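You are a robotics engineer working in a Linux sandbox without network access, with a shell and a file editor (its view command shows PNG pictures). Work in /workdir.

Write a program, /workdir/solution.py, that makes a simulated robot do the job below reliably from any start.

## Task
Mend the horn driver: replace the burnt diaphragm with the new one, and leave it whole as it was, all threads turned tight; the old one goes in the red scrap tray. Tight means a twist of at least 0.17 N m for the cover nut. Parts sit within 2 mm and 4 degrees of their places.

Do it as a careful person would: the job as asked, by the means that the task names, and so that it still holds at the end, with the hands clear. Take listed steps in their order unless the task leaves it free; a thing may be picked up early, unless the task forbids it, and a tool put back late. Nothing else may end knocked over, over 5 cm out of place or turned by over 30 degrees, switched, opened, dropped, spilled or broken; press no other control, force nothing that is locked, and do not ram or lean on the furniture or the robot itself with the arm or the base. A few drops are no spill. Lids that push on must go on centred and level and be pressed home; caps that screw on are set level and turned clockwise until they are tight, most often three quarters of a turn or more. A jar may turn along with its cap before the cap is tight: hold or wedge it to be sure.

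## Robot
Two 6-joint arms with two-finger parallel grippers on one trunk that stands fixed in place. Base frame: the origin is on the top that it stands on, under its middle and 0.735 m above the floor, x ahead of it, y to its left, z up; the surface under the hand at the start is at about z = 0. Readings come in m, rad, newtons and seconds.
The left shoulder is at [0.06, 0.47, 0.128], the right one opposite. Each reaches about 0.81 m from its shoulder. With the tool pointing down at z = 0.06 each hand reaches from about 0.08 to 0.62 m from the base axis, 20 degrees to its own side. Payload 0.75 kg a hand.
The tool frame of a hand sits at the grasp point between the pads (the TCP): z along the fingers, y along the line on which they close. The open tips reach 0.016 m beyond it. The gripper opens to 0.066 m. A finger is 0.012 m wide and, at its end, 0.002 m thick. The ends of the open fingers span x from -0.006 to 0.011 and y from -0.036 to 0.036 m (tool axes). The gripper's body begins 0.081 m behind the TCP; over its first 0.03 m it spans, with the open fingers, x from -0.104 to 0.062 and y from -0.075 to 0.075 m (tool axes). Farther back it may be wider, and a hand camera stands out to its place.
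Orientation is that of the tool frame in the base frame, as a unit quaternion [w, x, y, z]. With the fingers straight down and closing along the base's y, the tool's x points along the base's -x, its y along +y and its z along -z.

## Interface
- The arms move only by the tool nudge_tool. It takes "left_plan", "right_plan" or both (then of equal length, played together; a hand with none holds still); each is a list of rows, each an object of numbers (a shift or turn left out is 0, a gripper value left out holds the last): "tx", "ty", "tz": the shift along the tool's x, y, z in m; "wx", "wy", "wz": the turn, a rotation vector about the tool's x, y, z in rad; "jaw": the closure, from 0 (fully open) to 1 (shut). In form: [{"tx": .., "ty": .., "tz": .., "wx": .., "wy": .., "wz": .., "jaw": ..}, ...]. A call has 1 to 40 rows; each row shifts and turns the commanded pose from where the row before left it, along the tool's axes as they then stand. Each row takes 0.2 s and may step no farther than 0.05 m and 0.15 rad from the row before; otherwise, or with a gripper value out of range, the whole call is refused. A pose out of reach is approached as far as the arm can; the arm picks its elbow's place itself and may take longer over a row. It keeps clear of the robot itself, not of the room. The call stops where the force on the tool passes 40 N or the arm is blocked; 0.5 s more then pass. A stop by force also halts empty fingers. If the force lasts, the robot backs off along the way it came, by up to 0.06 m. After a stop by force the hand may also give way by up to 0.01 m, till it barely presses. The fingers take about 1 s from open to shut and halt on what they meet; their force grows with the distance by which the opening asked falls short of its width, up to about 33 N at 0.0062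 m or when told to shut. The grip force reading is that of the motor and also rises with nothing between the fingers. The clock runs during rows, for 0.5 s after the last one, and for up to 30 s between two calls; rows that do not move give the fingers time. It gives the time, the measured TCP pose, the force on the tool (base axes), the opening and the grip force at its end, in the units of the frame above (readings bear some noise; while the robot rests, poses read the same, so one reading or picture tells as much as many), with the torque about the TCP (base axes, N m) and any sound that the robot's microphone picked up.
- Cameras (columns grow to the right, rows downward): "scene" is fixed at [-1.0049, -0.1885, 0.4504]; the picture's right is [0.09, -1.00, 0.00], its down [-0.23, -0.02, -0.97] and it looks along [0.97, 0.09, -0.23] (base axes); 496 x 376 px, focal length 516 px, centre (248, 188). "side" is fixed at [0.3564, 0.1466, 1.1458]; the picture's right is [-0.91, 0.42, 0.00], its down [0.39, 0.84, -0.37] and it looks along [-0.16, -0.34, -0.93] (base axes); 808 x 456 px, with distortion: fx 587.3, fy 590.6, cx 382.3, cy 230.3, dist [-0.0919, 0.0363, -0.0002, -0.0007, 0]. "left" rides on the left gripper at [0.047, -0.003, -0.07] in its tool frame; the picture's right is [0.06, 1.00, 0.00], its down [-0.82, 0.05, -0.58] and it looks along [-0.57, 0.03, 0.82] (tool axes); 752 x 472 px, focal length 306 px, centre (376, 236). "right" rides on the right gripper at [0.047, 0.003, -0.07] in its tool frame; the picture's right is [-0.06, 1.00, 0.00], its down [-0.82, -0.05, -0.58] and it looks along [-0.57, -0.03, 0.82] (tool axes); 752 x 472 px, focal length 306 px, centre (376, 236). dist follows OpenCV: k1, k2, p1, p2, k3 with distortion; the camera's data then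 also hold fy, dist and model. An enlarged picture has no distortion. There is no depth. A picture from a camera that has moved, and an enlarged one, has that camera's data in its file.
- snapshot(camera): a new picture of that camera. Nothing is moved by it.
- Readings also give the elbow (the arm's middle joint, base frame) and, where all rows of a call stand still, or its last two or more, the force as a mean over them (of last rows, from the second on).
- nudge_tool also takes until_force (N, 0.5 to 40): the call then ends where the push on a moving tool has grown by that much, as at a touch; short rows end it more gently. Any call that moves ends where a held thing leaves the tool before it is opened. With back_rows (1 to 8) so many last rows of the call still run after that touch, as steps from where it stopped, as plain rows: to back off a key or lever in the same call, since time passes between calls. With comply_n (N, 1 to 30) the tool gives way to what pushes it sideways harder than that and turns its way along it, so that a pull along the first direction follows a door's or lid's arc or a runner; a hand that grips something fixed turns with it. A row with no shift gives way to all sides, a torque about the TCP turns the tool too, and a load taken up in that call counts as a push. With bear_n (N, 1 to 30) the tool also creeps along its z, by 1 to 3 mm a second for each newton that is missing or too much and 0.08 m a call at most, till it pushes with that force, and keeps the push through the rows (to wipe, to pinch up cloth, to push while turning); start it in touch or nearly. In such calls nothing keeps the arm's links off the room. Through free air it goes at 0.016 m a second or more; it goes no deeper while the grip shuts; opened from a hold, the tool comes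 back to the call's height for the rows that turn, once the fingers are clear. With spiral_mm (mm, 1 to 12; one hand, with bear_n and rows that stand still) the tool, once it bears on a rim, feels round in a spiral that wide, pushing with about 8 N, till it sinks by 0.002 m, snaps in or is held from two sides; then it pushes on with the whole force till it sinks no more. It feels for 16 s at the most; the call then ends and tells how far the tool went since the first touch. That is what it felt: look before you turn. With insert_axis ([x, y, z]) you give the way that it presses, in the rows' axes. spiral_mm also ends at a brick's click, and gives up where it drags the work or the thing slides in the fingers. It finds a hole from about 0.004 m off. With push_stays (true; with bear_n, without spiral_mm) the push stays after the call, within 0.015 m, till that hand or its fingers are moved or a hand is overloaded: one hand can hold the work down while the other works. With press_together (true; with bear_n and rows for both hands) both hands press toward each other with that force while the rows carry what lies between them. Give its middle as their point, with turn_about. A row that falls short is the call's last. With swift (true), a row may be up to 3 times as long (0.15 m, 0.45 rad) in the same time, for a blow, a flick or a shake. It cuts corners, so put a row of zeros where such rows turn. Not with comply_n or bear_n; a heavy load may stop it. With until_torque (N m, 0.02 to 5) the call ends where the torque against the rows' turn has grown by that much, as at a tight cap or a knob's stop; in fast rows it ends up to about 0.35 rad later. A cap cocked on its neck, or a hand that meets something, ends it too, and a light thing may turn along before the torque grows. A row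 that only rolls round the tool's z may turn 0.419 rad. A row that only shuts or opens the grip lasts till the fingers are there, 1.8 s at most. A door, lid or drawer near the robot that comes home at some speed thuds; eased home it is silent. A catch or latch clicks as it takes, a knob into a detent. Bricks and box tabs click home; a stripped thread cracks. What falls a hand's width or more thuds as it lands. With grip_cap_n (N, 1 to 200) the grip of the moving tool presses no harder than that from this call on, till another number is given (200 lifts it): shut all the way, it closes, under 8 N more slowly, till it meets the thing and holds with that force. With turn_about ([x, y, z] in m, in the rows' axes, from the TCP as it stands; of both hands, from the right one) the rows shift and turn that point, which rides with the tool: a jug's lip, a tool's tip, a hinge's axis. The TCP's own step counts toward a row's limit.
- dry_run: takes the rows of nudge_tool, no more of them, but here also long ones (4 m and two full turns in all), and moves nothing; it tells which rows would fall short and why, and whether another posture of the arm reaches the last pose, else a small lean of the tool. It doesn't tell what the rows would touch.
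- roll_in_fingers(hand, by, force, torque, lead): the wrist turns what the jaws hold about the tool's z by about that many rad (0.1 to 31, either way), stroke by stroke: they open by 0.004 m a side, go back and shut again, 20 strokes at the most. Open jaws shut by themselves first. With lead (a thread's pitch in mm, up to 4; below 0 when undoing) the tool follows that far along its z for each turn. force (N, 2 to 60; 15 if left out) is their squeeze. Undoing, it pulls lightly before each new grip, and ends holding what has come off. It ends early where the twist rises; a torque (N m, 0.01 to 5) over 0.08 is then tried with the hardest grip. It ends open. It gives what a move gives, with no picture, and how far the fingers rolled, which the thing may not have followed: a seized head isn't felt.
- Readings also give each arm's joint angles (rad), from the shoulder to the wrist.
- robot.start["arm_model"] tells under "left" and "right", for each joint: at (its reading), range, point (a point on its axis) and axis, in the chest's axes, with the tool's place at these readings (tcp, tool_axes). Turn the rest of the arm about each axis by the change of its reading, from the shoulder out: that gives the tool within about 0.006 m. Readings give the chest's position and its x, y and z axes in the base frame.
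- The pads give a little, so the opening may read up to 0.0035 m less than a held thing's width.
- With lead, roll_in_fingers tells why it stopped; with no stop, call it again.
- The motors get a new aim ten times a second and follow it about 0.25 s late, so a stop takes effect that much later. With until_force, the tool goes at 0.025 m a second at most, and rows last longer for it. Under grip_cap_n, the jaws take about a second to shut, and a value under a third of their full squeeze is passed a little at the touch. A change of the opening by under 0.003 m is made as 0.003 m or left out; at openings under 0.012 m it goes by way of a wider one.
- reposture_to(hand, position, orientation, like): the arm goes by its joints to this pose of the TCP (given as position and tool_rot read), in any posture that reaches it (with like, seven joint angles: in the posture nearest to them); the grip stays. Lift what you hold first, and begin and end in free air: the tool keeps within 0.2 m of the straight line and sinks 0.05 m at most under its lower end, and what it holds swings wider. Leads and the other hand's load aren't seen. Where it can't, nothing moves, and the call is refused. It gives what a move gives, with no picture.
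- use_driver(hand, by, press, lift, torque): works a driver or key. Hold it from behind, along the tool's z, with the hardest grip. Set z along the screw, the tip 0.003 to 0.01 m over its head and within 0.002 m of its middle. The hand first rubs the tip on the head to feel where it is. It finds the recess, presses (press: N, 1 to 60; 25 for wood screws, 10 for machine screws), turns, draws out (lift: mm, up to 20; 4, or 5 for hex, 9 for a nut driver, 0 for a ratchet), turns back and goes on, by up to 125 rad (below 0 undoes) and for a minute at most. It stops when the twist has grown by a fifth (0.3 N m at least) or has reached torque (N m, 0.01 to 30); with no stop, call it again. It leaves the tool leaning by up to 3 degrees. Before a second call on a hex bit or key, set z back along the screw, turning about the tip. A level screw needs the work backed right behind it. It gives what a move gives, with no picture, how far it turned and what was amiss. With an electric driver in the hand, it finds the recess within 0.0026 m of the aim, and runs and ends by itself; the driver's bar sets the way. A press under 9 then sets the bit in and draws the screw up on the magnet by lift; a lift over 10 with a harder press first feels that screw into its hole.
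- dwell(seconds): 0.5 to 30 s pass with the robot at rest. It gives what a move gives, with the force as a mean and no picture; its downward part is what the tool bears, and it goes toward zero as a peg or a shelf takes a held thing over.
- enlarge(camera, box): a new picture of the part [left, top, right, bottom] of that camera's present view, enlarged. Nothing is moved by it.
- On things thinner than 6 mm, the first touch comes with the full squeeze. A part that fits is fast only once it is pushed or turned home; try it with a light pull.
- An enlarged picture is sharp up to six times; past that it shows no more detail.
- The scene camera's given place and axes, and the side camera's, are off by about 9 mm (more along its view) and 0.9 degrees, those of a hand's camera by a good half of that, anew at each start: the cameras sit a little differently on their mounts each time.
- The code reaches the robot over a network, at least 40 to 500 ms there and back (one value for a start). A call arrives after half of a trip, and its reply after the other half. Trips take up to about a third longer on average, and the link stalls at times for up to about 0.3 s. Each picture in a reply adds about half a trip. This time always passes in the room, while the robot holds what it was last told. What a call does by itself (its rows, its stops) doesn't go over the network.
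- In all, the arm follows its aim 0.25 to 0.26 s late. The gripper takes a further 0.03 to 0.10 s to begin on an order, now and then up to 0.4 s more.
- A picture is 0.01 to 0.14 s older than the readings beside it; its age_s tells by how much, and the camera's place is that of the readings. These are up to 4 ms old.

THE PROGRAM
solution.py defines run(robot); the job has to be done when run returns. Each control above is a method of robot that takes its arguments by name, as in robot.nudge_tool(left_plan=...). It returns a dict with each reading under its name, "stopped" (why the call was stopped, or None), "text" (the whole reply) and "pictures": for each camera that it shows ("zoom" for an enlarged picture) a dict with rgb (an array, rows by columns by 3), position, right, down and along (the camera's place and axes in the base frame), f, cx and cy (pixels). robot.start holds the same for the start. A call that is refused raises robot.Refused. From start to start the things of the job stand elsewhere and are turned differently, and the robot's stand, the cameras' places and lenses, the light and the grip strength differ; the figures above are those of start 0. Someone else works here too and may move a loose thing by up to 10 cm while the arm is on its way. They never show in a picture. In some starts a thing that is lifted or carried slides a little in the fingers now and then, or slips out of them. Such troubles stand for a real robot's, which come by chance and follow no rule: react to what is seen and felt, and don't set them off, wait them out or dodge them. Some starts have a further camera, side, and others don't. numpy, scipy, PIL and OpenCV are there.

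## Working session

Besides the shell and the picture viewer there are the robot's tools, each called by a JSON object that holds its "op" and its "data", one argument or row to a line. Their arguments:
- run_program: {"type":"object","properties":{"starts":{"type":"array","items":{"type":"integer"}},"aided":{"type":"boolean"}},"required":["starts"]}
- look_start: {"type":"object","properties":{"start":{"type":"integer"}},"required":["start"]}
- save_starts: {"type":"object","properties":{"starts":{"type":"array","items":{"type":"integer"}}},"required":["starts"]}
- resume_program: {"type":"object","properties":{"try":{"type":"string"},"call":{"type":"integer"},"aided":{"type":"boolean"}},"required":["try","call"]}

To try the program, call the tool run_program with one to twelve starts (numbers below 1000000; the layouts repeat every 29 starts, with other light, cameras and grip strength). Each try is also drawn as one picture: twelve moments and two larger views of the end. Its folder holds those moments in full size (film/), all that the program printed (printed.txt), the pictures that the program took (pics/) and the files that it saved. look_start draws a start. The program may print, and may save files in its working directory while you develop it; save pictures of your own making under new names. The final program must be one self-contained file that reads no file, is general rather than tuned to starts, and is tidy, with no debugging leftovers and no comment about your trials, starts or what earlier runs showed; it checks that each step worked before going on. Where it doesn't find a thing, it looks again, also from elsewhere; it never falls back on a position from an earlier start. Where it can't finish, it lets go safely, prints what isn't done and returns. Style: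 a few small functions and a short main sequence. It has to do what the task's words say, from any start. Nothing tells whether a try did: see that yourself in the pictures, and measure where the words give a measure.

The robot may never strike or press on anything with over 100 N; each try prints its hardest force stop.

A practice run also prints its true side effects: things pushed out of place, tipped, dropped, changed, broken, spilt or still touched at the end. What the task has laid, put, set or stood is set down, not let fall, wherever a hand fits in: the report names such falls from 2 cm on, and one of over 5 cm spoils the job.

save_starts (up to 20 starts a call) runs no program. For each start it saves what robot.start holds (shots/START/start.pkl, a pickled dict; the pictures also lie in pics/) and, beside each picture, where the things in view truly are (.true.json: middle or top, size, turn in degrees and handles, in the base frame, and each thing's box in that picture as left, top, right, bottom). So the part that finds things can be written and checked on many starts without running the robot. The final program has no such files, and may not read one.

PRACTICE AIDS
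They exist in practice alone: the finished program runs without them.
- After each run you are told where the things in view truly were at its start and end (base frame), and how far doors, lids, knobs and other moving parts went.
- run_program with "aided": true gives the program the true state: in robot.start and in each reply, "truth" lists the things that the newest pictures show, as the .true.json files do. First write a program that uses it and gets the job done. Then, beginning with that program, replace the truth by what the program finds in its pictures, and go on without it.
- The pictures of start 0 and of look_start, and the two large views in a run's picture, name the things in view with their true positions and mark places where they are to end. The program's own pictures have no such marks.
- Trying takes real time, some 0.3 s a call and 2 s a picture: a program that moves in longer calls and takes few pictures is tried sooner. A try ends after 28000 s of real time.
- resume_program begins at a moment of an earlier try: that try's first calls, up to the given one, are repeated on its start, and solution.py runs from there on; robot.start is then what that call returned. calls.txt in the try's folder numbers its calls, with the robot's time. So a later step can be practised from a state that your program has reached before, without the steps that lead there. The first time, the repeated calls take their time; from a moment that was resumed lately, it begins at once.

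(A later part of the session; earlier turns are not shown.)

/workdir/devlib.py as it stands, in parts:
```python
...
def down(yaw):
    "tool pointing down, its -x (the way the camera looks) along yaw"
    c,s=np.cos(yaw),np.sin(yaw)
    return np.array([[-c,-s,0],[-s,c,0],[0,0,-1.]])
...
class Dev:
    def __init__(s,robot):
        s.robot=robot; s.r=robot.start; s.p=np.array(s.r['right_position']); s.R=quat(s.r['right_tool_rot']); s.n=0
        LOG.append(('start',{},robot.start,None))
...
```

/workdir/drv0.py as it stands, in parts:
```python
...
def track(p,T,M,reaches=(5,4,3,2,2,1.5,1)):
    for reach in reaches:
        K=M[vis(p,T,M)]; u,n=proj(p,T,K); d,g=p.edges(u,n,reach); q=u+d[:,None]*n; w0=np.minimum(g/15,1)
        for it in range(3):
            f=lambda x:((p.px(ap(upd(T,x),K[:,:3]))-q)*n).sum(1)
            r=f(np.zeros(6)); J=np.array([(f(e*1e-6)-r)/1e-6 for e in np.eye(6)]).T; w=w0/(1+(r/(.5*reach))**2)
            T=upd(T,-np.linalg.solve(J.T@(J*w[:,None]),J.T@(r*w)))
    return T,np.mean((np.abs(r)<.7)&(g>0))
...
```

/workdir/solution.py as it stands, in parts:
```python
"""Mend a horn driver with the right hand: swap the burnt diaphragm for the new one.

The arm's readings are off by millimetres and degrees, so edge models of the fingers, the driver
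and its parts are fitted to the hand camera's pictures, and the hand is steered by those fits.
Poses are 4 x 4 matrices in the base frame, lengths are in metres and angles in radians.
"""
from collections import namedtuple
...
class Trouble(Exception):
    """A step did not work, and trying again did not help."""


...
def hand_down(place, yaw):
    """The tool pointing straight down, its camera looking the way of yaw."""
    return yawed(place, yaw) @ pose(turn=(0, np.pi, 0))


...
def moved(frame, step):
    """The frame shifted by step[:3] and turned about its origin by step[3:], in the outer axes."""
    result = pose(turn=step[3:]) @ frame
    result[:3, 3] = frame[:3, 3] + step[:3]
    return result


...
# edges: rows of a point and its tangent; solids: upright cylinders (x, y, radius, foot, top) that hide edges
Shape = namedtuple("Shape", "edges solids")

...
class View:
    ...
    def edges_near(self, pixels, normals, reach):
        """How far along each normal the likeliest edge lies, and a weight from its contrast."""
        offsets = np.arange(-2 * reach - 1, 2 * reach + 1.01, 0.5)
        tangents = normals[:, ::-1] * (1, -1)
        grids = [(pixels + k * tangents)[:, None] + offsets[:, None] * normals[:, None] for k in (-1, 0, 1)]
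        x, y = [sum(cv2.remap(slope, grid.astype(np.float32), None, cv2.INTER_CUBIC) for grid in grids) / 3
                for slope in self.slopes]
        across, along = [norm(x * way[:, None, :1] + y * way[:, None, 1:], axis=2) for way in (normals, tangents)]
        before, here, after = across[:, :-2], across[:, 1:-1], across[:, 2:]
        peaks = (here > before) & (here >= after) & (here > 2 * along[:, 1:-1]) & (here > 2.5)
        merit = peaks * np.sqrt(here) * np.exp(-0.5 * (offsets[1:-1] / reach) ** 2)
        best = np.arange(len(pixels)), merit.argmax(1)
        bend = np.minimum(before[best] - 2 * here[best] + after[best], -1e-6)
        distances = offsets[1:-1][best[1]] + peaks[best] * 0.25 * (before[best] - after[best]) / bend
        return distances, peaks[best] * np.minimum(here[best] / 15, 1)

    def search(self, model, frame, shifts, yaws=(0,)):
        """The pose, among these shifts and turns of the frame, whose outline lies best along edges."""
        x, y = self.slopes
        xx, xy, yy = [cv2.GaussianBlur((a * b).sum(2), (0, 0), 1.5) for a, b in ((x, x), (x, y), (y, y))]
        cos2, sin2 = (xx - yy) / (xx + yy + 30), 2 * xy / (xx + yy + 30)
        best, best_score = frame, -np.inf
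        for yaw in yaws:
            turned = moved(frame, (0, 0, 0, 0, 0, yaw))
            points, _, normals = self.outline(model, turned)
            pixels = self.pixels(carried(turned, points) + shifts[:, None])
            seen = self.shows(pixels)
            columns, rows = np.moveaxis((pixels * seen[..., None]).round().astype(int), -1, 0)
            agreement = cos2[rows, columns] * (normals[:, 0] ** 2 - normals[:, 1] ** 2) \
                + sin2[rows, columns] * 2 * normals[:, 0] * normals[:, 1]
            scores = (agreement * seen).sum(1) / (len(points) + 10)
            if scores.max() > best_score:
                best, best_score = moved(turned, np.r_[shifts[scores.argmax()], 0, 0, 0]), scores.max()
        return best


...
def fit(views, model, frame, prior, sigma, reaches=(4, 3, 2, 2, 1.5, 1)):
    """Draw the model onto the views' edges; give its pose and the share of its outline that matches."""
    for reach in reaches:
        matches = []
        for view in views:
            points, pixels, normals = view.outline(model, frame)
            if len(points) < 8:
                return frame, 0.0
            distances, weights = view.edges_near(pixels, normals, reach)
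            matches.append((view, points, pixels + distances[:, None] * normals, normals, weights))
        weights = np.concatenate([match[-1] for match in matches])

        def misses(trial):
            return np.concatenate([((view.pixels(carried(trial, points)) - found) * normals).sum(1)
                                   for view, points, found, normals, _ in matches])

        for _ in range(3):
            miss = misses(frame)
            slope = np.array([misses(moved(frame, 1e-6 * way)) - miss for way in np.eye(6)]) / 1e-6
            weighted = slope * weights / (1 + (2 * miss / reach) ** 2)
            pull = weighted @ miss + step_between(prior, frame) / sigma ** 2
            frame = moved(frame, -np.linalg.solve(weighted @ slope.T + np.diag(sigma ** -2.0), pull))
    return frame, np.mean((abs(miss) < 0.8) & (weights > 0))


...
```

View /workdir/v/a.png

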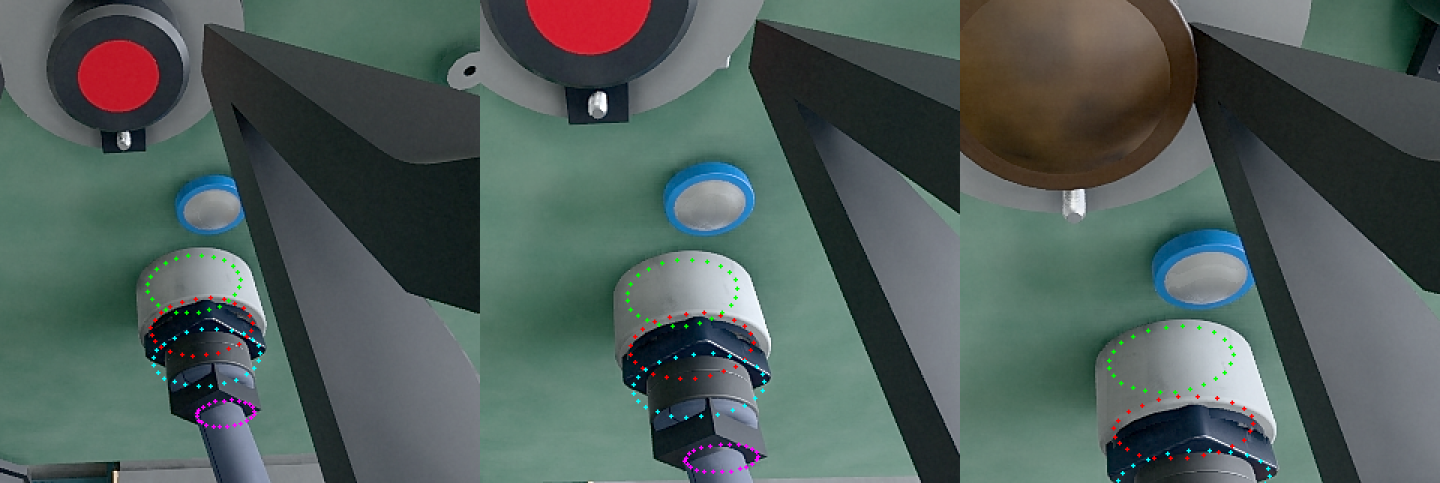

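```bash
cd /workdir && mkdir -p old && cp -r src old/src1 && cat > src/a_core.py <<'E'
"""Mend a horn driver with the right hand: swap the burnt diaphragm for the new one.

The arm's readings are off by millimetres and degrees, so edge models of the fingers, the driver
and its parts are fitted to the hand camera's pictures, and the hand is steered by those fits.
Poses are 4 x 4 matrices in the base frame, lengths are in metres and angles in radians.
"""
from collections import namedtuple
from functools import cached_property, partial
from itertools import chain

import cv2
import numpy as np
from numpy.linalg import inv, norm
from scipy.ndimage import distance_transform_edt
from scipy.spatial.transform import Rotation

MM, DEG = 0.001, np.pi / 180


class Trouble(Exception):
    """A step did not work, and trying again did not help."""


class Slipped(Trouble):
    """The part is no longer between the fingers."""


# ---------------------------------------------------------------- geometry

def pose(place=(0, 0, 0), turn=(0, 0, 0)):
    result = np.eye(4)
    result[:3, :3], result[:3, 3] = Rotation.from_rotvec(turn).as_matrix(), place
    return result


def yawed(place, yaw):
    return pose(place, (0, 0, yaw))


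def hand_down(place, yaw):
    """The tool pointing straight down, its camera looking the way of yaw."""
    return yawed(place, yaw) @ pose(turn=(0, np.pi, 0))


def yaw_of(frame):
    return np.arctan2(-frame[0, 1], frame[1, 1])


def bearing(vector):
    return np.arctan2(vector[1], vector[0])


def wrap(angle):
    return (angle + np.pi) % (2 * np.pi) - np.pi


def moved(frame, step):
    """The frame shifted by step[:3] and turned about its origin by step[3:], in the outer axes."""
    result = pose(turn=step[3:]) @ frame
    result[:3, 3] = frame[:3, 3] + step[:3]
    return result


def raised(frame, height):
    return pose((0, 0, height)) @ frame


def step_between(start, end):
    return np.r_[end[:3, 3] - start[:3, 3], Rotation.from_matrix(end[:3, :3] @ start[:3, :3].T).as_rotvec()]


def offset(frame, place):
    """How far the frame lies beside the place and how far above it."""
    return norm((frame - place)[:2, 3]), (frame - place)[2, 3]


def tilt(frame):
    return np.arccos(min(frame[2, 2], 1))


def carried(frame, points):
    return np.asarray(points) @ frame[:3, :3].T + frame[:3, 3]


def spread(flat, up, lean, yaw):
    """Standard deviations of a pose: level and upright in mm, lean and yaw in degrees."""
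    return np.array([flat * MM, flat * MM, up * MM, lean * DEG, lean * DEG, yaw * DEG])


def grid(flat, up, pitch):
    """Shifts of up to flat to the sides and up to up in height, the latter twice as far apart."""
    sides, heights = [np.arange(-(size // step), size // step + 1) * step
                      for size, step in ((flat, pitch), (up, 2 * pitch))]
    return np.stack(np.meshgrid(sides, sides, heights), -1).reshape(-1, 3)


def turns(axis, reach, pitch):
    return np.outer(np.arange(-reach, reach + 1, pitch) * DEG, axis)


# ---------------------------------------------------------------- shapes, measured in mm

# edges: rows of a point and its tangent; solids: upright cylinders (x, y, radius, foot, top)
Shape = namedtuple("Shape", "edges solids")


def rim(radius, z, x=0, count=48):
    angles = (np.arange(count) + 0.5) * 2 * np.pi / count
    cos, sin = np.cos(angles), np.sin(angles)
    return np.c_[x + radius * cos, radius * sin, z + 0 * cos, -sin, cos, 0 * cos]


def line(start, end, count):
    start, way = np.array(start), np.subtract(end, start)
    shares = (np.arange(count)[:, None] + 0.5) / count
    return np.c_[start + shares * way, np.tile(way / norm(way), (count, 1))]


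def polygon(radius, z, count):
    corners = rim(radius, z, count=count)[:, :3]
    return np.vstack([line(start, end, 4) for start, end in zip(corners, np.roll(corners, 1, 0))])


def mirrored(*edges):
    """These edges with their mirror images in x and in y."""
    return np.vstack([edge * ((x, y, 1) * 2) for edge in edges for x in (1, -1) for y in (1, -1)])


def shape(edges, solids=()):
    return Shape(np.vstack(edges) * MM, np.reshape(solids, (-1, 5)) * MM)


def placed(model, frame):
    """The shape standing upright at this frame."""
    feet = carried(frame, model.solids[:, [0, 1, 3]])
    return Shape(np.c_[carried(frame, model.edges[:, :3]), model.edges[:, 3:] @ frame[:3, :3].T],
                 np.c_[feet[:, :2], model.solids[:, 2], feet[:, 2], model.solids[:, 4] + frame[2, 3]])


def joined(*models):
    return Shape(*map(np.vstack, zip(*models)))


def finger_shape(gap):
    y = gap / MM / 2 - 0.1
    edges = np.vstack([line((6.7, y, 16), (0.1, y, 16.1), 10),
                       line((-2.3, y + 0.2, 14.1), (-19.43, y + 4.99, -33), 24),
                       line((8.64, y + 2.11, 14.8), (13.17, y + 12.25, -8), 20)])
    return shape([edges, edges * ((1, -1, 1) * 2)])


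def finger_hull(gap, side):
    corners = [(8.4, 0, 16), (8.4, 1.6, 16), (-1.6, 0, 16), (-27, 7, -54), (-19, 50, -54), (20, 40, -43),
               (16.5, 20, -25)]
    return (np.array(corners) * MM + (0, gap / 2, 0)) * (1, side, 1)


def hand_underside(gap):
    """Points all over the lower face of the fingers, the camera and the gripper's body, in the tool frame."""
    steps = [((-2, 9), gap / MM / 2 + 2, 16), ((-10, 13), gap / MM / 2 + 12, -8), ((-17, 17), gap / MM / 2 + 20, -25),
             ((-22, 20), gap / MM / 2 + 40, -43), ((30, 66), 22, -62), ((-40, 40), 75, -81), ((-104, 62), 45, -81)]
    return np.array([(x, y, z) for ends, half, z in steps
                     for x in np.linspace(*ends, 2 + (ends[1] - ends[0]) // 20)
                     for y in (np.linspace(-half, half, 5) if z < -50 else (-half, half))]) * MM


BODY = shape([rim(56.04, 60, count=96), rim(60, 21.2, count=60), rim(2, 73.9, 44, 8), rim(2, 73.9, -44, 8),
              rim(4.8, 6.8, 80, 8), rim(4.8, 6.8, -80, 8),
              mirrored(line((67.7, 16, 4.8), (67.7, 58, 4.8), 10), line((0, 61.8, 4.8), (64, 61.8, 4.8), 13),
                       line((89.9, 0, 3.4), (89.9, 10, 3.4), 2), line((70, 12.1, 3.4), (88, 12.1, 3.4), 4))],
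             [(0, 0, 59.5, 22, 43), (0, 0, 55.8, 5, 60), (0, 0, 91, 0, 3.4)])
COVER = shape([rim(25.96, 26), rim(16.04, 26.4), rim(3.95, 6, 44, 12), rim(3.95, 6, -44, 12),
               mirrored(line((31, 10.9, 6), (53, 10.9, 6), 8), line((54, 0, 5.8), (54, 9, 5.8), 3))],
              [(0, 0, 29, 0, 23), (0, 0, 25.8, 0, 26)] + [(x, 0, 12, 0, 5.9) for x in (-45, -34, 34, 45)])
NUT = shape([rim(3.17, 13, count=16), polygon(12.55, 13, 12)], [(0, 0, 13, 0, 13)])
DIAPHRAGM = shape([rim(25, 15.1), rim(20, 15.75)], [(0, 0, 25, 7, 15.2), (0, 0, 12, 15, 21)])
TRAY = shape([mirrored(line((69, 0, 30), (69, 48, 30), 12), line((0, 59, 30), (58, 59, 30), 14))],
             [(x, y, 40, 0, 30) for x in (-38, 0, 38) for y in (-27, 27)])
STAND = shape([np.zeros((0, 6))], [(0, 0, 50, 0, 60), (0, 0, 33, 0, 110), (-25, 0, 30, 0, 170), (-60, 0, 40, 0, 400)])

# where the parts belong on the driver
DIAPHRAGM_SEAT, COVER_SEAT = pose((0, 0, 53 * MM)), pose((0, 0, 60 * MM))
NUT_SEATS = [yawed((0, 0, 0), yaw) @ pose((-44 * MM, 0, 66 * MM)) for yaw in (0, np.pi)]
DRIVER = joined(BODY, placed(COVER, COVER_SEAT), *[placed(NUT, seat) for seat in NUT_SEATS])


def is_red(red, green, blue):
    return red > 1.3 * np.maximum(green, blue)


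def is_blue(red, green, blue):
    return (blue > 1.4 * red) & (blue > 1.1 * green)


def is_brown(red, green, blue):
    return (red > 0.98 * green) & (red > blue)


def is_table(red, green, blue):
    return (green > 1.13 * red + 2) & (green > 0.95 * blue)


def is_metal(red, green, blue):
    return ~is_table(red, green, blue)


class Part:
    """A thing on the bench, painted in a colour along a ring (radius and height), and where it was last seen.

    The fingers take it across width, their ends at grip over its foot; it looks the same after a turn by period.
    """

    def __init__(self, name, model, colour, ring, period, width=0, grip=0):
        self.name, self.model, self.colour, self.paint = name, model, colour, rim(*ring, count=12)[:, :3] * MM
        self.period, self.width, self.grip, self.place = period, width * MM, grip * MM, None

    @property
    def yaws(self):
        return turns((0, 0, 1), self.period // 2, 3)


# ---------------------------------------------------------------- pictures

class View:
    """A picture, with the camera's pose and a mask of what the fingers and their load hide."""

    def __init__(self, picture):
        self.rgb, self.focal = picture["rgb"], picture["f"]
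        self.middle = np.array([picture["cx"], picture["cy"]]) - 0.5
        axes = np.c_[picture["right"], picture["down"], picture["along"]]
        self.camera = pose(picture["position"], Rotation.from_matrix(axes).as_rotvec())
        self.masked = np.zeros(self.rgb.shape[:2], np.uint8)

    @cached_property
    def slopes(self):
        smooth = cv2.GaussianBlur(self.rgb.astype(np.float32), (0, 0), 0.7)
        return cv2.Sobel(smooth, -1, 1, 0) / 8, cv2.Sobel(smooth, -1, 0, 1) / 8

    @cached_property
    def grain(self):
        """Cosine and sine of twice the direction across the edge at each pixel, fading where there is none."""
        x, y = self.slopes
        xx, xy, yy = [cv2.GaussianBlur((a * b).sum(2), (0, 0), 1.5) for a, b in ((x, x), (x, y), (y, y))]
        return np.dstack([xx - yy, 2 * xy]) / (xx + yy + 30)[..., None]

    def pixels(self, points):
        local = carried(inv(self.camera), points)
        return local[..., :2] / np.maximum(local[..., 2:], MM) * self.focal + self.middle

    def mask(self, points, margin=4):
        hull = cv2.convexHull(self.pixels(points).clip(-20000, 20000).round().astype(np.int32))
        cv2.fillPoly(self.masked, [hull], 1)
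        cv2.polylines(self.masked, [hull], True, 1, 2 * margin)

    def sample(self, image, pixels):
        """Which of the pixels show the bench, and the image's values there."""
        inside = ((pixels > 4) & (pixels < np.array(self.masked.shape[::-1]) - 5)).all(-1)
        columns, rows = np.moveaxis(np.where(inside[..., None], pixels, 0).round().astype(int), -1, 0)
        return inside & (self.masked[rows, columns] == 0), image[rows, columns]

    def coloured(self, colour, points):
        """Which of the points are shown, and which are shown in this colour."""
        shown, rgb = self.sample(cv2.blur(self.rgb, (3, 3)), self.pixels(points))
        return shown, shown & colour(*np.moveaxis(rgb.astype(float), -1, 0))

    def unhidden(self, model, frame):
        """The model's edges that its own solids do not hide."""
        points = model.edges[:, :3]
        seen, rays = np.ones(len(points), bool), carried(inv(frame), self.camera[:3, 3]) - points
        for x, y, radius, foot, top in model.solids:
            offsets = points[:, :2] - (x, y)
            nearest = -(offsets * rays[:, :2]).sum(1) / (rays[:, :2] ** 2).sum(1)
            share = nearest.clip(*[((z - points[:, 2]) / rays[:, 2]).clip(0, 1) for z in (foot, top)])
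            seen &= (points[:, 2] > top - 0.2 * MM) | (norm(offsets + share[:, None] * rays[:, :2], axis=1) > radius)
        return model.edges[seen]

    def project(self, edges, frame, shifts=0):
        """The edges' pixels and their normals in the picture."""
        pixels = self.pixels(carried(frame, edges[:, :3]) + shifts)
        along = self.pixels(carried(frame, edges[:, :3] + 0.1 * edges[:, 3:]) + shifts) - pixels
        return pixels, along[..., ::-1] * (1, -1) / (norm(along, axis=-1, keepdims=True) + 1e-12)

    def outline(self, model, frame):
        """The model's edge points that can be seen, with their pixels and normals."""
        edges = self.unhidden(model, frame)
        pixels, normals = self.project(edges, frame)
        shown, _ = self.sample(self.masked, pixels)
        return edges[shown, :3], pixels[shown], normals[shown]

    def edges_near(self, pixels, normals, reach):
        """How far along each normal the likeliest edge lies, and a weight from its contrast."""
        offsets = np.arange(-2 * reach - 1, 2 * reach + 1.01, 0.5)
        tangents = normals[:, ::-1] * (1, -1)
        tracks = [(pixels + k * tangents)[:, None] + offsets[:, None] * normals[:, None] for k in (-1, 0, 1)]
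        x, y = [sum(cv2.remap(slope, track.astype(np.float32), None, cv2.INTER_CUBIC) for track in tracks) / 3
                for slope in self.slopes]
        across, along = [norm(x * way[:, None, :1] + y * way[:, None, 1:], axis=2) for way in (normals, tangents)]
        before, here, after = across[:, :-2], across[:, 1:-1], across[:, 2:]
        peaks = (here > before) & (here >= after) & (here > 2 * along[:, 1:-1]) & (here > 2.5)
        merit = peaks * np.sqrt(here) * np.exp(-0.5 * (offsets[1:-1] / reach) ** 2)
        best = np.arange(len(pixels)), merit.argmax(1)
        bend = np.minimum(before[best] - 2 * here[best] + after[best], -1e-6)
        distances = offsets[1:-1][best[1]] + peaks[best] * 0.25 * (before[best] - after[best]) / bend
        return distances, peaks[best] * np.minimum(here[best] / 15, 1)

    def search(self, model, frame, shifts, rotations=((0, 0, 0),)):
        """The pose, among these shifts and turns of the frame, whose outline lies best along edges."""
        best, best_score = frame, -np.inf
        for rotation in rotations:
            turned = moved(frame, np.r_[0, 0, 0, rotation])
            edges = self.unhidden(model, turned)
            for batch in np.array_split(shifts, len(shifts) // 2000 + 1):
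                pixels, normals = self.project(edges, turned, batch[:, None])
                shown, grain = self.sample(self.grain, pixels)
                x, y = np.moveaxis(normals, -1, 0)
                scores = (shown * (grain[..., 0] * (x * x - y * y) + grain[..., 1] * 2 * x * y)).sum(1)
                if scores.max() > best_score:
                    best, best_score = moved(turned, np.r_[batch[scores.argmax()], 0, 0, 0]), scores.max()
        return best

    def locate(self, model, guess, flat, up, sigma, rotations=((0, 0, 0),)):
        """Search within so many mm of the guess and fit the model there."""
        pitch = 2.5 * norm((guess - self.camera)[:3, 3]) / self.focal
        start = self.search(model, guess, grid(flat * MM, up * MM, pitch))
        start = self.search(model, start, grid(pitch, 0, pitch), rotations)
        return fit([self], model, start, guess, sigma)


def fit(views, model, frame, prior, sigma, reaches=(4, 3, 2, 2, 1.5, 1)):
    """Draw the model onto the views' edges; give its pose and the share of its outline that matches."""
    for reach in reaches:
        matches = []
        for view in views:
            points, pixels, normals = view.outline(model, frame)
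            if len(points) < 24:
                return frame, 0.0
            distances, weights = view.edges_near(pixels, normals, reach)
            matches.append((view, points, pixels + distances[:, None] * normals, normals, weights))
        weights = np.concatenate([match[-1] for match in matches])

        def misses(trial):
            return np.concatenate([((view.pixels(carried(trial, points)) - found) * normals).sum(1)
                                   for view, points, found, normals, _ in matches])

        for _ in range(3):
            miss = misses(frame)
            slope = np.array([misses(moved(frame, 1e-6 * way)) - miss for way in np.eye(6)]) / 1e-6
            weighted = slope * weights / (1 + (2 * miss / reach) ** 2)
            pull = weighted @ miss + step_between(prior, frame) / sigma ** 2
            frame = moved(frame, -np.linalg.solve(weighted @ slope.T + np.diag(sigma ** -2.0), pull))
    return frame, np.mean((abs(miss) < 0.8) & (weights > 0))
E
cat > src/b_hand.py <<'E'


# ---------------------------------------------------------------- the arm

OPEN = 66 * MM
TIP = 16 * MM                                             # from the TCP to the fingers' ends
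AXES = ("tx", "ty", "tz", "wx", "wy", "wz")
JOINTS = [0, 1, 3, 4, 5, 6]
FRICTION = np.array([3, 12, 10, 4, 6, 4]) * 0.001         # how far each joint trails its aim


class Hand:
    """The right arm and its camera. Poses are true ones, as far as the last sight of the driver tells."""

    def __init__(self, robot):
        self.robot, self.reply = robot, robot.start
        self.error, self.lag = np.zeros(6), np.zeros(6)
        self.mount = inv(self.reading) @ View(robot.start["pictures"]["right"]).camera
        self.shoulder = np.array(robot.start["arm_model"]["right"]["point"][0][:2])

    @property
    def reading(self):
        w, x, y, z = self.reply["right_tool_rot"]
        return pose(self.reply["right_position"], Rotation.from_quat([x, y, z, w]).as_rotvec())

    @property
    def pose(self):
        return moved(self.reading, self.error)

    @property
    def gap(self):
        return self.reply["right_finger_gap"]

    @property
    def twist(self):
        """The torque that holds the hand back from turning clockwise."""
        return self.reply["right_ft_torque"][2]

    def wrist(self, tool):
        """The angle of the last joint with the tool pointing down at this pose."""
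        return wrap(bearing(tool[:2, 3] - self.shoulder) - yaw_of(tool))

    def jacobian(self):
        model, links, axes, points = self.robot.start["arm_model"]["right"], np.eye(4), [], []
        for joint in JOINTS:
            axis, point = np.array(model["axis"][joint]), np.array(model["point"][joint])
            axes.append(links[:3, :3] @ axis)
            points.append(carried(links, point))
            angle = self.reply["right_joint angles"][joint] - model["at"][joint]
            links = links @ pose(point, axis * angle) @ pose(-point)
        return np.c_[np.cross(axes, carried(links, model["tcp"]) - np.array(points)), axes].T

    def play(self, rows, touching=False, **options):
        """Play rows of the tool's steps and keep count of the joints' lag; give the reason of a stop."""
        aim = self.reading
        for row in rows:
            step = [row.get(name, 0) for name in AXES]
            aim = aim @ pose(step[:3], step[3:])
        plan = [{name: float(value) for name, value in row.items()} for row in rows]
        self.reply = self.robot.nudge_tool(right_plan=plan, **options)
        self.lag = self.lag + np.linalg.solve(self.jacobian(), step_between(self.reading, aim))
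        if not touching:
            self.lag = self.lag.clip(-FRICTION, FRICTION)
        if self.reply["stopped"]:
            self.lag = np.zeros(6)
        return self.reply["stopped"]

    def shift(self, step, pace=25 * MM, **options):
        """Take up the joints' slack, then shift and turn the aim by this step in the base's axes."""
        jacobian = self.jacobian()
        slack = jacobian @ (0.8 * FRICTION * np.tanh(np.linalg.solve(jacobian, step) / 0.0015) - self.lag)
        count = int(np.clip(np.ceil(max(norm(step[:3]) / pace, norm(step[3:]) / 0.14)), 1, 39))
        rows, frame = [], self.reading
        for part in [slack / max(1, norm(slack[:3]) / 0.04, norm(slack[3:]) / 0.1)] + [step / count] * count:
            rows.append(dict(zip(AXES, np.r_[part[:3] @ frame[:3, :3], part[3:] @ frame[:3, :3]])))
            frame = moved(frame, part)
        return self.play(rows, **options)

    def toward(self, goal, **options):
        return self.shift(step_between(self.pose, goal), **options)

    def near(self, goal, flat, up):
        miss = step_between(self.pose, goal)
        return norm(miss[:2]) < flat and abs(miss[2]) < up and norm(miss[3:]) < 1.5 * DEG

    def go(self, goal, flat=3 * MM, up=3 * MM, tries=3, **options):
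        """Move through free air until the hand is this near to the goal or the tries are spent."""
        for _ in range(tries):
            if not self.near(goal, flat, up):
                self.check(self.toward(goal, **options))

    def check(self, stopped):
        if stopped:
            raise Slipped("the part slipped out") if self.gap < 10 * MM else Trouble("the hand met something")

    def rise(self, height, **options):
        self.check(self.toward(raised(self.pose, height), **options))

    def travel(self, goal, height):
        """Rise to this height, cross to above the goal, turning the way that the wrist allows, and sink to it."""
        above = raised(goal, max(height - goal[2, 3], 0))
        if not self.near(goal, 20 * MM, 1):
            if self.pose[2, 3] < height - 5 * MM:
                self.rise(height - self.pose[2, 3])
            swing = wrap(bearing(goal[:2, 3] - self.shoulder) - bearing(self.pose[:2, 3] - self.shoulder))
            turn = wrap(yaw_of(goal) - yaw_of(self.pose) - swing)
            wrist = self.reply["right_joint angles"][6] - turn
            self.check(self.shift(np.r_[(above - self.pose)[:3, 3], 0, 0, swing + turn + wrist - wrap(wrist)]))
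            self.go(above, 6 * MM, 10 * MM)
        self.go(goal, pace=15 * MM)

    def jaws(self, gap):
        self.play([{"jaw": 1 - min(gap / OPEN, 1)}], touching=True)

    def look(self, box=None):
        """A picture from the hand, or an enlarged part of it."""
        if box:
            view = View(self.robot.enlarge(camera="right", box=box)["pictures"]["zoom"])
        else:
            view = View(self.robot.snapshot(camera="right")["pictures"]["right"])
        view.camera = self.pose @ self.mount
        for side in (1, -1):
            view.mask(carried(self.pose, finger_hull(self.gap, side)))
        return view

    def calibrate(self):
        """Find how the camera truly sits on the hand, from the open fingers in its pictures."""
        fingers, given, whole = finger_shape(OPEN), inv(self.mount), self.look()
        corners = whole.pixels(carried(self.pose, [(15 * MM, -50 * MM, TIP), (-20 * MM, 50 * MM, 0)]))
        views = [whole, self.look([int(side) for side in corners.ravel()])]
        for view in views:
            view.camera, view.masked[:] = np.eye(4), 0
        sigma = spread(4, 8, 0.7, 0.7)
        tool, _ = fit([whole], fingers, whole.search(fingers, given, grid(10 * MM, 18 * MM, 0.6 * MM)), given, sigma)
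        tool, match = fit(views, fingers, tool, given, sigma, (3, 2, 1.5, 1))
        if match > 0.7:
            self.mount = inv(tool)
        return match > 0.7

    def correct(self, view, seen, true):
        """A fixed thing was just seen at one pose and is known to be at another: mend the hand's pose by it."""
        self.error = step_between(self.reading, true @ inv(seen) @ self.pose)
        view.camera = self.pose @ self.mount
E
cat > src/c_bench.py <<'E'


# ---------------------------------------------------------------- what is where

CARRY, HIGH = 125 * MM, 310 * MM                          # heights that clear the driver, and the leaflet too
LOOKOUTS = [(0.13, -0.2), (0.15, -0.36), (0.28, -0.2), (0.3, -0.4), (0.22, -0.02), (0, -0.25)]
CELL = 5 * MM
CELLS = grid(0.6, 0, CELL).reshape(-1, round(len(grid(0.6, 0, CELL)) ** 0.5), 3)


def cells_of(points):
    columns, rows = np.moveaxis(((points - CELLS[0, 0]) / CELL).round().astype(int)[..., :2], -1, 0)
    return rows.clip(0, len(CELLS) - 1), columns.clip(0, len(CELLS) - 1)


def relief(solids):
    """The height of these solids over each cell of the table."""
    heights = np.zeros(CELLS.shape[:2])
    for x, y, radius, _, top in solids:
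        heights = np.maximum(heights, top * (norm(CELLS[..., :2] - (x, y), axis=2) < radius))
    return heights


class Bench:
    """The driver, its parts and the room around them, as the hand's camera has seen them."""

    def __init__(self, hand):
        self.hand, self.held, self.grasp = hand, None, None
        self.driver = Part("driver", DRIVER, is_red, (10, 86), 180)
        self.tray = Part("scrap tray", TRAY, is_red, (42, 10), 180)
        self.cover = Part("cover", COVER, is_red, (11, 26), 180, 58, 10)
        self.old = Part("burnt diaphragm", DIAPHRAGM, is_brown, (22.5, 15), 0, 50, 9)
        self.new = Part("new diaphragm", DIAPHRAGM, is_blue, (22.5, 15), 0, 50, 9)
        self.nuts = [Part(f"{which} nut", NUT, is_metal, (8, 13), 30, 24.2, 3) for which in ("first", "second")]
        self.parts = [self.tray, self.cover, self.old, self.new, *self.nuts]
        self.clutter = np.zeros(CELLS.shape[:2])

    def seat(self, frame):
        return self.driver.place @ frame

    def over_driver(self, frame):
        return offset(frame, self.driver.place)[0] < 60 * MM

    def solids(self, without=None):
        """The solids of the driver's body and of the parts that lie about."""
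        parts = [part for part in self.parts if part.place is not None and part not in (without, self.held)]
        return joined(placed(BODY, self.driver.place), *[placed(part.model, part.place) for part in parts]).solids

    def look(self):
        """A picture, by which the grasp on a held part and, over the driver, the hand's pose are mended."""
        view = self.hand.look()
        if self.held:
            self.check_grasp(view)
        if self.over_driver(self.hand.pose) and not self.sight_driver(view):
            raise Trouble("the driver is not to be seen under the hand")
        return view

    def check_grasp(self, view):
        part, guess = self.held, self.hand.pose @ self.grasp
        if self.hand.gap < part.width / 2:
            raise Slipped(f"the {part.name} slipped out")
        seen, match = view.locate(part.model, guess, 4, 4, spread(5, 5, 3, 10), part.yaws[norm(part.yaws, axis=1) < 0.3])
        for lean in turns(self.hand.pose[:3, 1], 24, 8) if match < 0.75 else ():
            trial = view.locate(part.model, moved(guess, np.r_[0, 0, 0, lean]), 12, 10, spread(10, 10, 6, 10))
            seen, match = max((seen, match), trial, key=lambda result: result[1])
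        if match < 0.5:
            raise Slipped(f"the {part.name} is not to be seen in the fingers")
        self.grasp = inv(self.hand.pose) @ seen
        for x, _, radius, foot, top in part.model.solids:
            view.mask(carried(seen, np.vstack([rim(radius, z, x, 16)[:, :3] for z in (foot, top)])), 5)

    def sight_driver(self, view):
        """Mend the hand's pose by the driver's body, which is bolted down; tell whether it was seen."""
        place = self.driver.place
        body = Shape(BODY.edges, placed(Shape(BODY.edges, self.solids()), inv(place)).solids)
        seen, match = view.locate(body, place, 4, 2, spread(3, 3, 0.7, 0.7))
        if match < 0.85:
            wide = view.locate(body, place, 24, 10, spread(15, 10, 3, 3), turns((0, 0, 1), 6, 2))
            seen, match = max((seen, match), wide, key=lambda result: result[1])
        if match > 0.55:
            self.hand.correct(view, seen, place)
        return match > 0.55

    def sees(self, part, view, reach):
        """Tell whether the part is within so many mm of its place, and note where it is."""
        seen, match = view.locate(part.model, part.place, reach, min(reach, 6), spread(reach, 5, 2, 50), part.yaws)
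        shown, painted = view.coloured(part.colour, carried(seen, part.paint))
        found = match > 0.6 and painted.sum() >= 0.6 * shown.sum()
        if found:
            part.place = seen
        return found

    def spot(self, part, view, level=0):
        """The part's pose, if it stands at this height anywhere in the picture; else None."""
        places = grid(0.35, 0, 2.5 * MM) + (*self.hand.pose[:2, 3], level)
        places = places[view.coloured(part.colour, places[:, None] + part.paint)[1].mean(1) > 0.6]
        for _ in range(3):
            if len(places) == 0:
                break
            middle = np.median(places, 0)
            guess = view.search(part.model, pose(middle), places - middle, part.yaws[::2 if part.period > 30 else 99])
            seen, match = view.locate(part.model, guess, 6, 20, spread(20, 20, 4, 10), turns((0, 0, 1), 6, 2))
            whole = len(view.outline(part.model, seen)[0]) > 0.6 * len(view.unhidden(part.model, seen))
            if match > 0.65 and whole and abs(seen[2, 3] - level) < 25 * MM and tilt(seen) < 9 * DEG:
                return seen
            places = places[norm(places - guess[:3, 3], axis=1) > 30 * MM]
        return None

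    def viewpoints(self, middle, height):
        """Pictures of the bench around this point, looking each way from near and from afar."""
        first = yaw_of(self.hand.pose)
        for back in (70 * MM, -60 * MM, 170 * MM):
            for yaw in first + np.array([0, 0.5, 1, -0.5]) * np.pi:
                goal = hand_down(carried(yawed((*middle[:2], height), yaw), (-back, 0, 0)), yaw)
                if self.reachable(goal):
                    low = self.crowding(self.ground(), goal, OPEN) == 0
                    self.hand.travel(goal if low else raised(goal, HIGH - height), min(height, self.hand.pose[2, 3]))
                    view = self.look()
                    self.sight_driver(view)
                    yield view

    def sightings(self, part, views=()):
        """Look for a part on the table, here and then from elsewhere; note each place where it seems to be."""
        middle = (self.driver if part.place is None else part).place[:3, 3]
        for view in chain(views, self.viewpoints(middle, 0.2)):
            seen = self.spot(part, view)
            if seen is not None:
                part.place = yawed((*seen[:2, 3], 0), yaw_of(seen))
                yield view
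        raise Trouble(f"the {part.name} is not to be found")

    def find_driver(self):
        """Place the driver by two sights of it from apart, since positions read truer than angles."""
        calibrated, sights = False, []
        self.hand.jaws(OPEN)
        for lookout in LOOKOUTS:
            self.hand.travel(hand_down((*lookout, HIGH), 0), HIGH)
            calibrated = calibrated or self.hand.calibrate()
            seen = self.spot(self.driver, self.hand.look()) if calibrated else None
            if seen is not None:
                sights.append((self.hand.pose[:3, 3], (inv(seen) @ self.hand.pose)[:3, 3], yaw_of(seen)))
            if len(sights) == 2:
                (first, first_local, first_yaw), (second, second_local, second_yaw) = sights
                second_local = second_local * np.sign(np.cos(second_yaw - first_yaw))
                yaw = bearing(second - first) - bearing(second_local - first_local)
                middle = first - carried(yawed((0, 0, 0), yaw), first_local)
                self.driver.place = yawed((*middle[:2], 0), yaw if np.cos(yaw) > 0 else yaw + np.pi)
                self.hand.correct(self.hand.look(), seen, yawed(self.driver.place[:3, 3], yaw + wrap(
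                    2 * (second_yaw - yaw)) / -2 + second_yaw - yaw))
                return
        raise Trouble("the driver is not to be found")

    def survey(self):
        """Find the driver, the new diaphragm and the tray, and map whatever else stands on the table."""
        self.find_driver()
        for part, seat in zip((self.old, self.cover, *self.nuts), (DIAPHRAGM_SEAT, COVER_SEAT, *NUT_SEATS)):
            part.place = self.seat(seat)
        views = [view for _, view in zip(range(4), self.viewpoints(self.driver.place[:3, 3], HIGH))]
        self.map_clutter(views)
        for part in (self.new, self.tray):
            next(self.sightings(part, views))
        self.map_clutter(views)

    def map_clutter(self, views):
        """Take what is neither bare table nor a known thing for something tall with steep sides."""
        shown, bare = np.any([view.coloured(is_table, CELLS) for view in views], 0)
        known = relief(np.vstack([self.solids(), STAND.solids])) > 0
        free = bare | (distance_transform_edt(~known) * CELL < 20 * MM)
        taken = cv2.morphologyEx((shown & ~free).astype(np.uint8), cv2.MORPH_OPEN, np.ones((3, 3))) > 0
        taken = distance_transform_edt(~taken) < distance_transform_edt(~free)
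        self.clutter = np.minimum(distance_transform_edt(taken) * CELL * 3, HIGH - 40 * MM)

    def ground(self, without=None):
        return np.maximum(self.clutter, relief(np.vstack([self.solids(without), STAND.solids])))

    def crowding(self, ground, tool, gap):
        """How deep the hand at this pose would dip into things, the more so the nearer to them it is."""
        points = carried(tool, hand_underside(gap))
        ring = rim(1, 0, count=8)[:, :3]
        return sum(weight * (ground[cells_of(points[:, None] + margin * ring)] - points[:, 2:]).clip(0).mean()
                   for margin, weight in ((3 * MM, 30), (10 * MM, 5), (20 * MM, 1)))

    def reachable(self, tool):
        return 0.17 < norm(tool[:2, 3] - self.hand.shoulder) < 0.52 and abs(self.hand.wrist(tool)) < 2.8 \
            and norm(tool[:2, 3]) > 60 * MM

    def roomiest(self, place, yaws, gap, liked, without):
        """Of these yaws of the hand at this place, the one with most room, and else the nearest to the liked one."""
        ground = self.ground(without)

        def cost(yaw):
            tool = hand_down(place, yaw)
            return (abs(self.hand.wrist(tool)) > 2.8) + self.crowding(ground, tool, gap) + 1e-5 * abs(wrap(yaw - liked))
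        return min(yaws, key=cost)

    def free_spot(self, part, yaw):
        """The nearest place on the table with room for the part and for the hand that sets it down."""
        ground = self.ground()
        room = distance_transform_edt(ground == 0) * CELL - max(abs(part.model.solids[:, 0]) + part.model.solids[:, 2])
        costs = norm(CELLS[..., :2] - self.hand.pose[:2, 3], axis=2) + 6 * (35 * MM - room).clip(0)
        spots = CELLS.reshape(-1, 3)[costs.ravel().argsort()[:600:3]]

        def cost(spot):
            tool = hand_down(spot + (0, 0, part.grip + TIP), yaw)
            return costs[cells_of(spot)] + 100 * self.crowding(ground, tool, part.width + 12 * MM) \
                + (not self.reachable(tool))
        return min(spots, key=cost)
E
```

```text
(no output)
```

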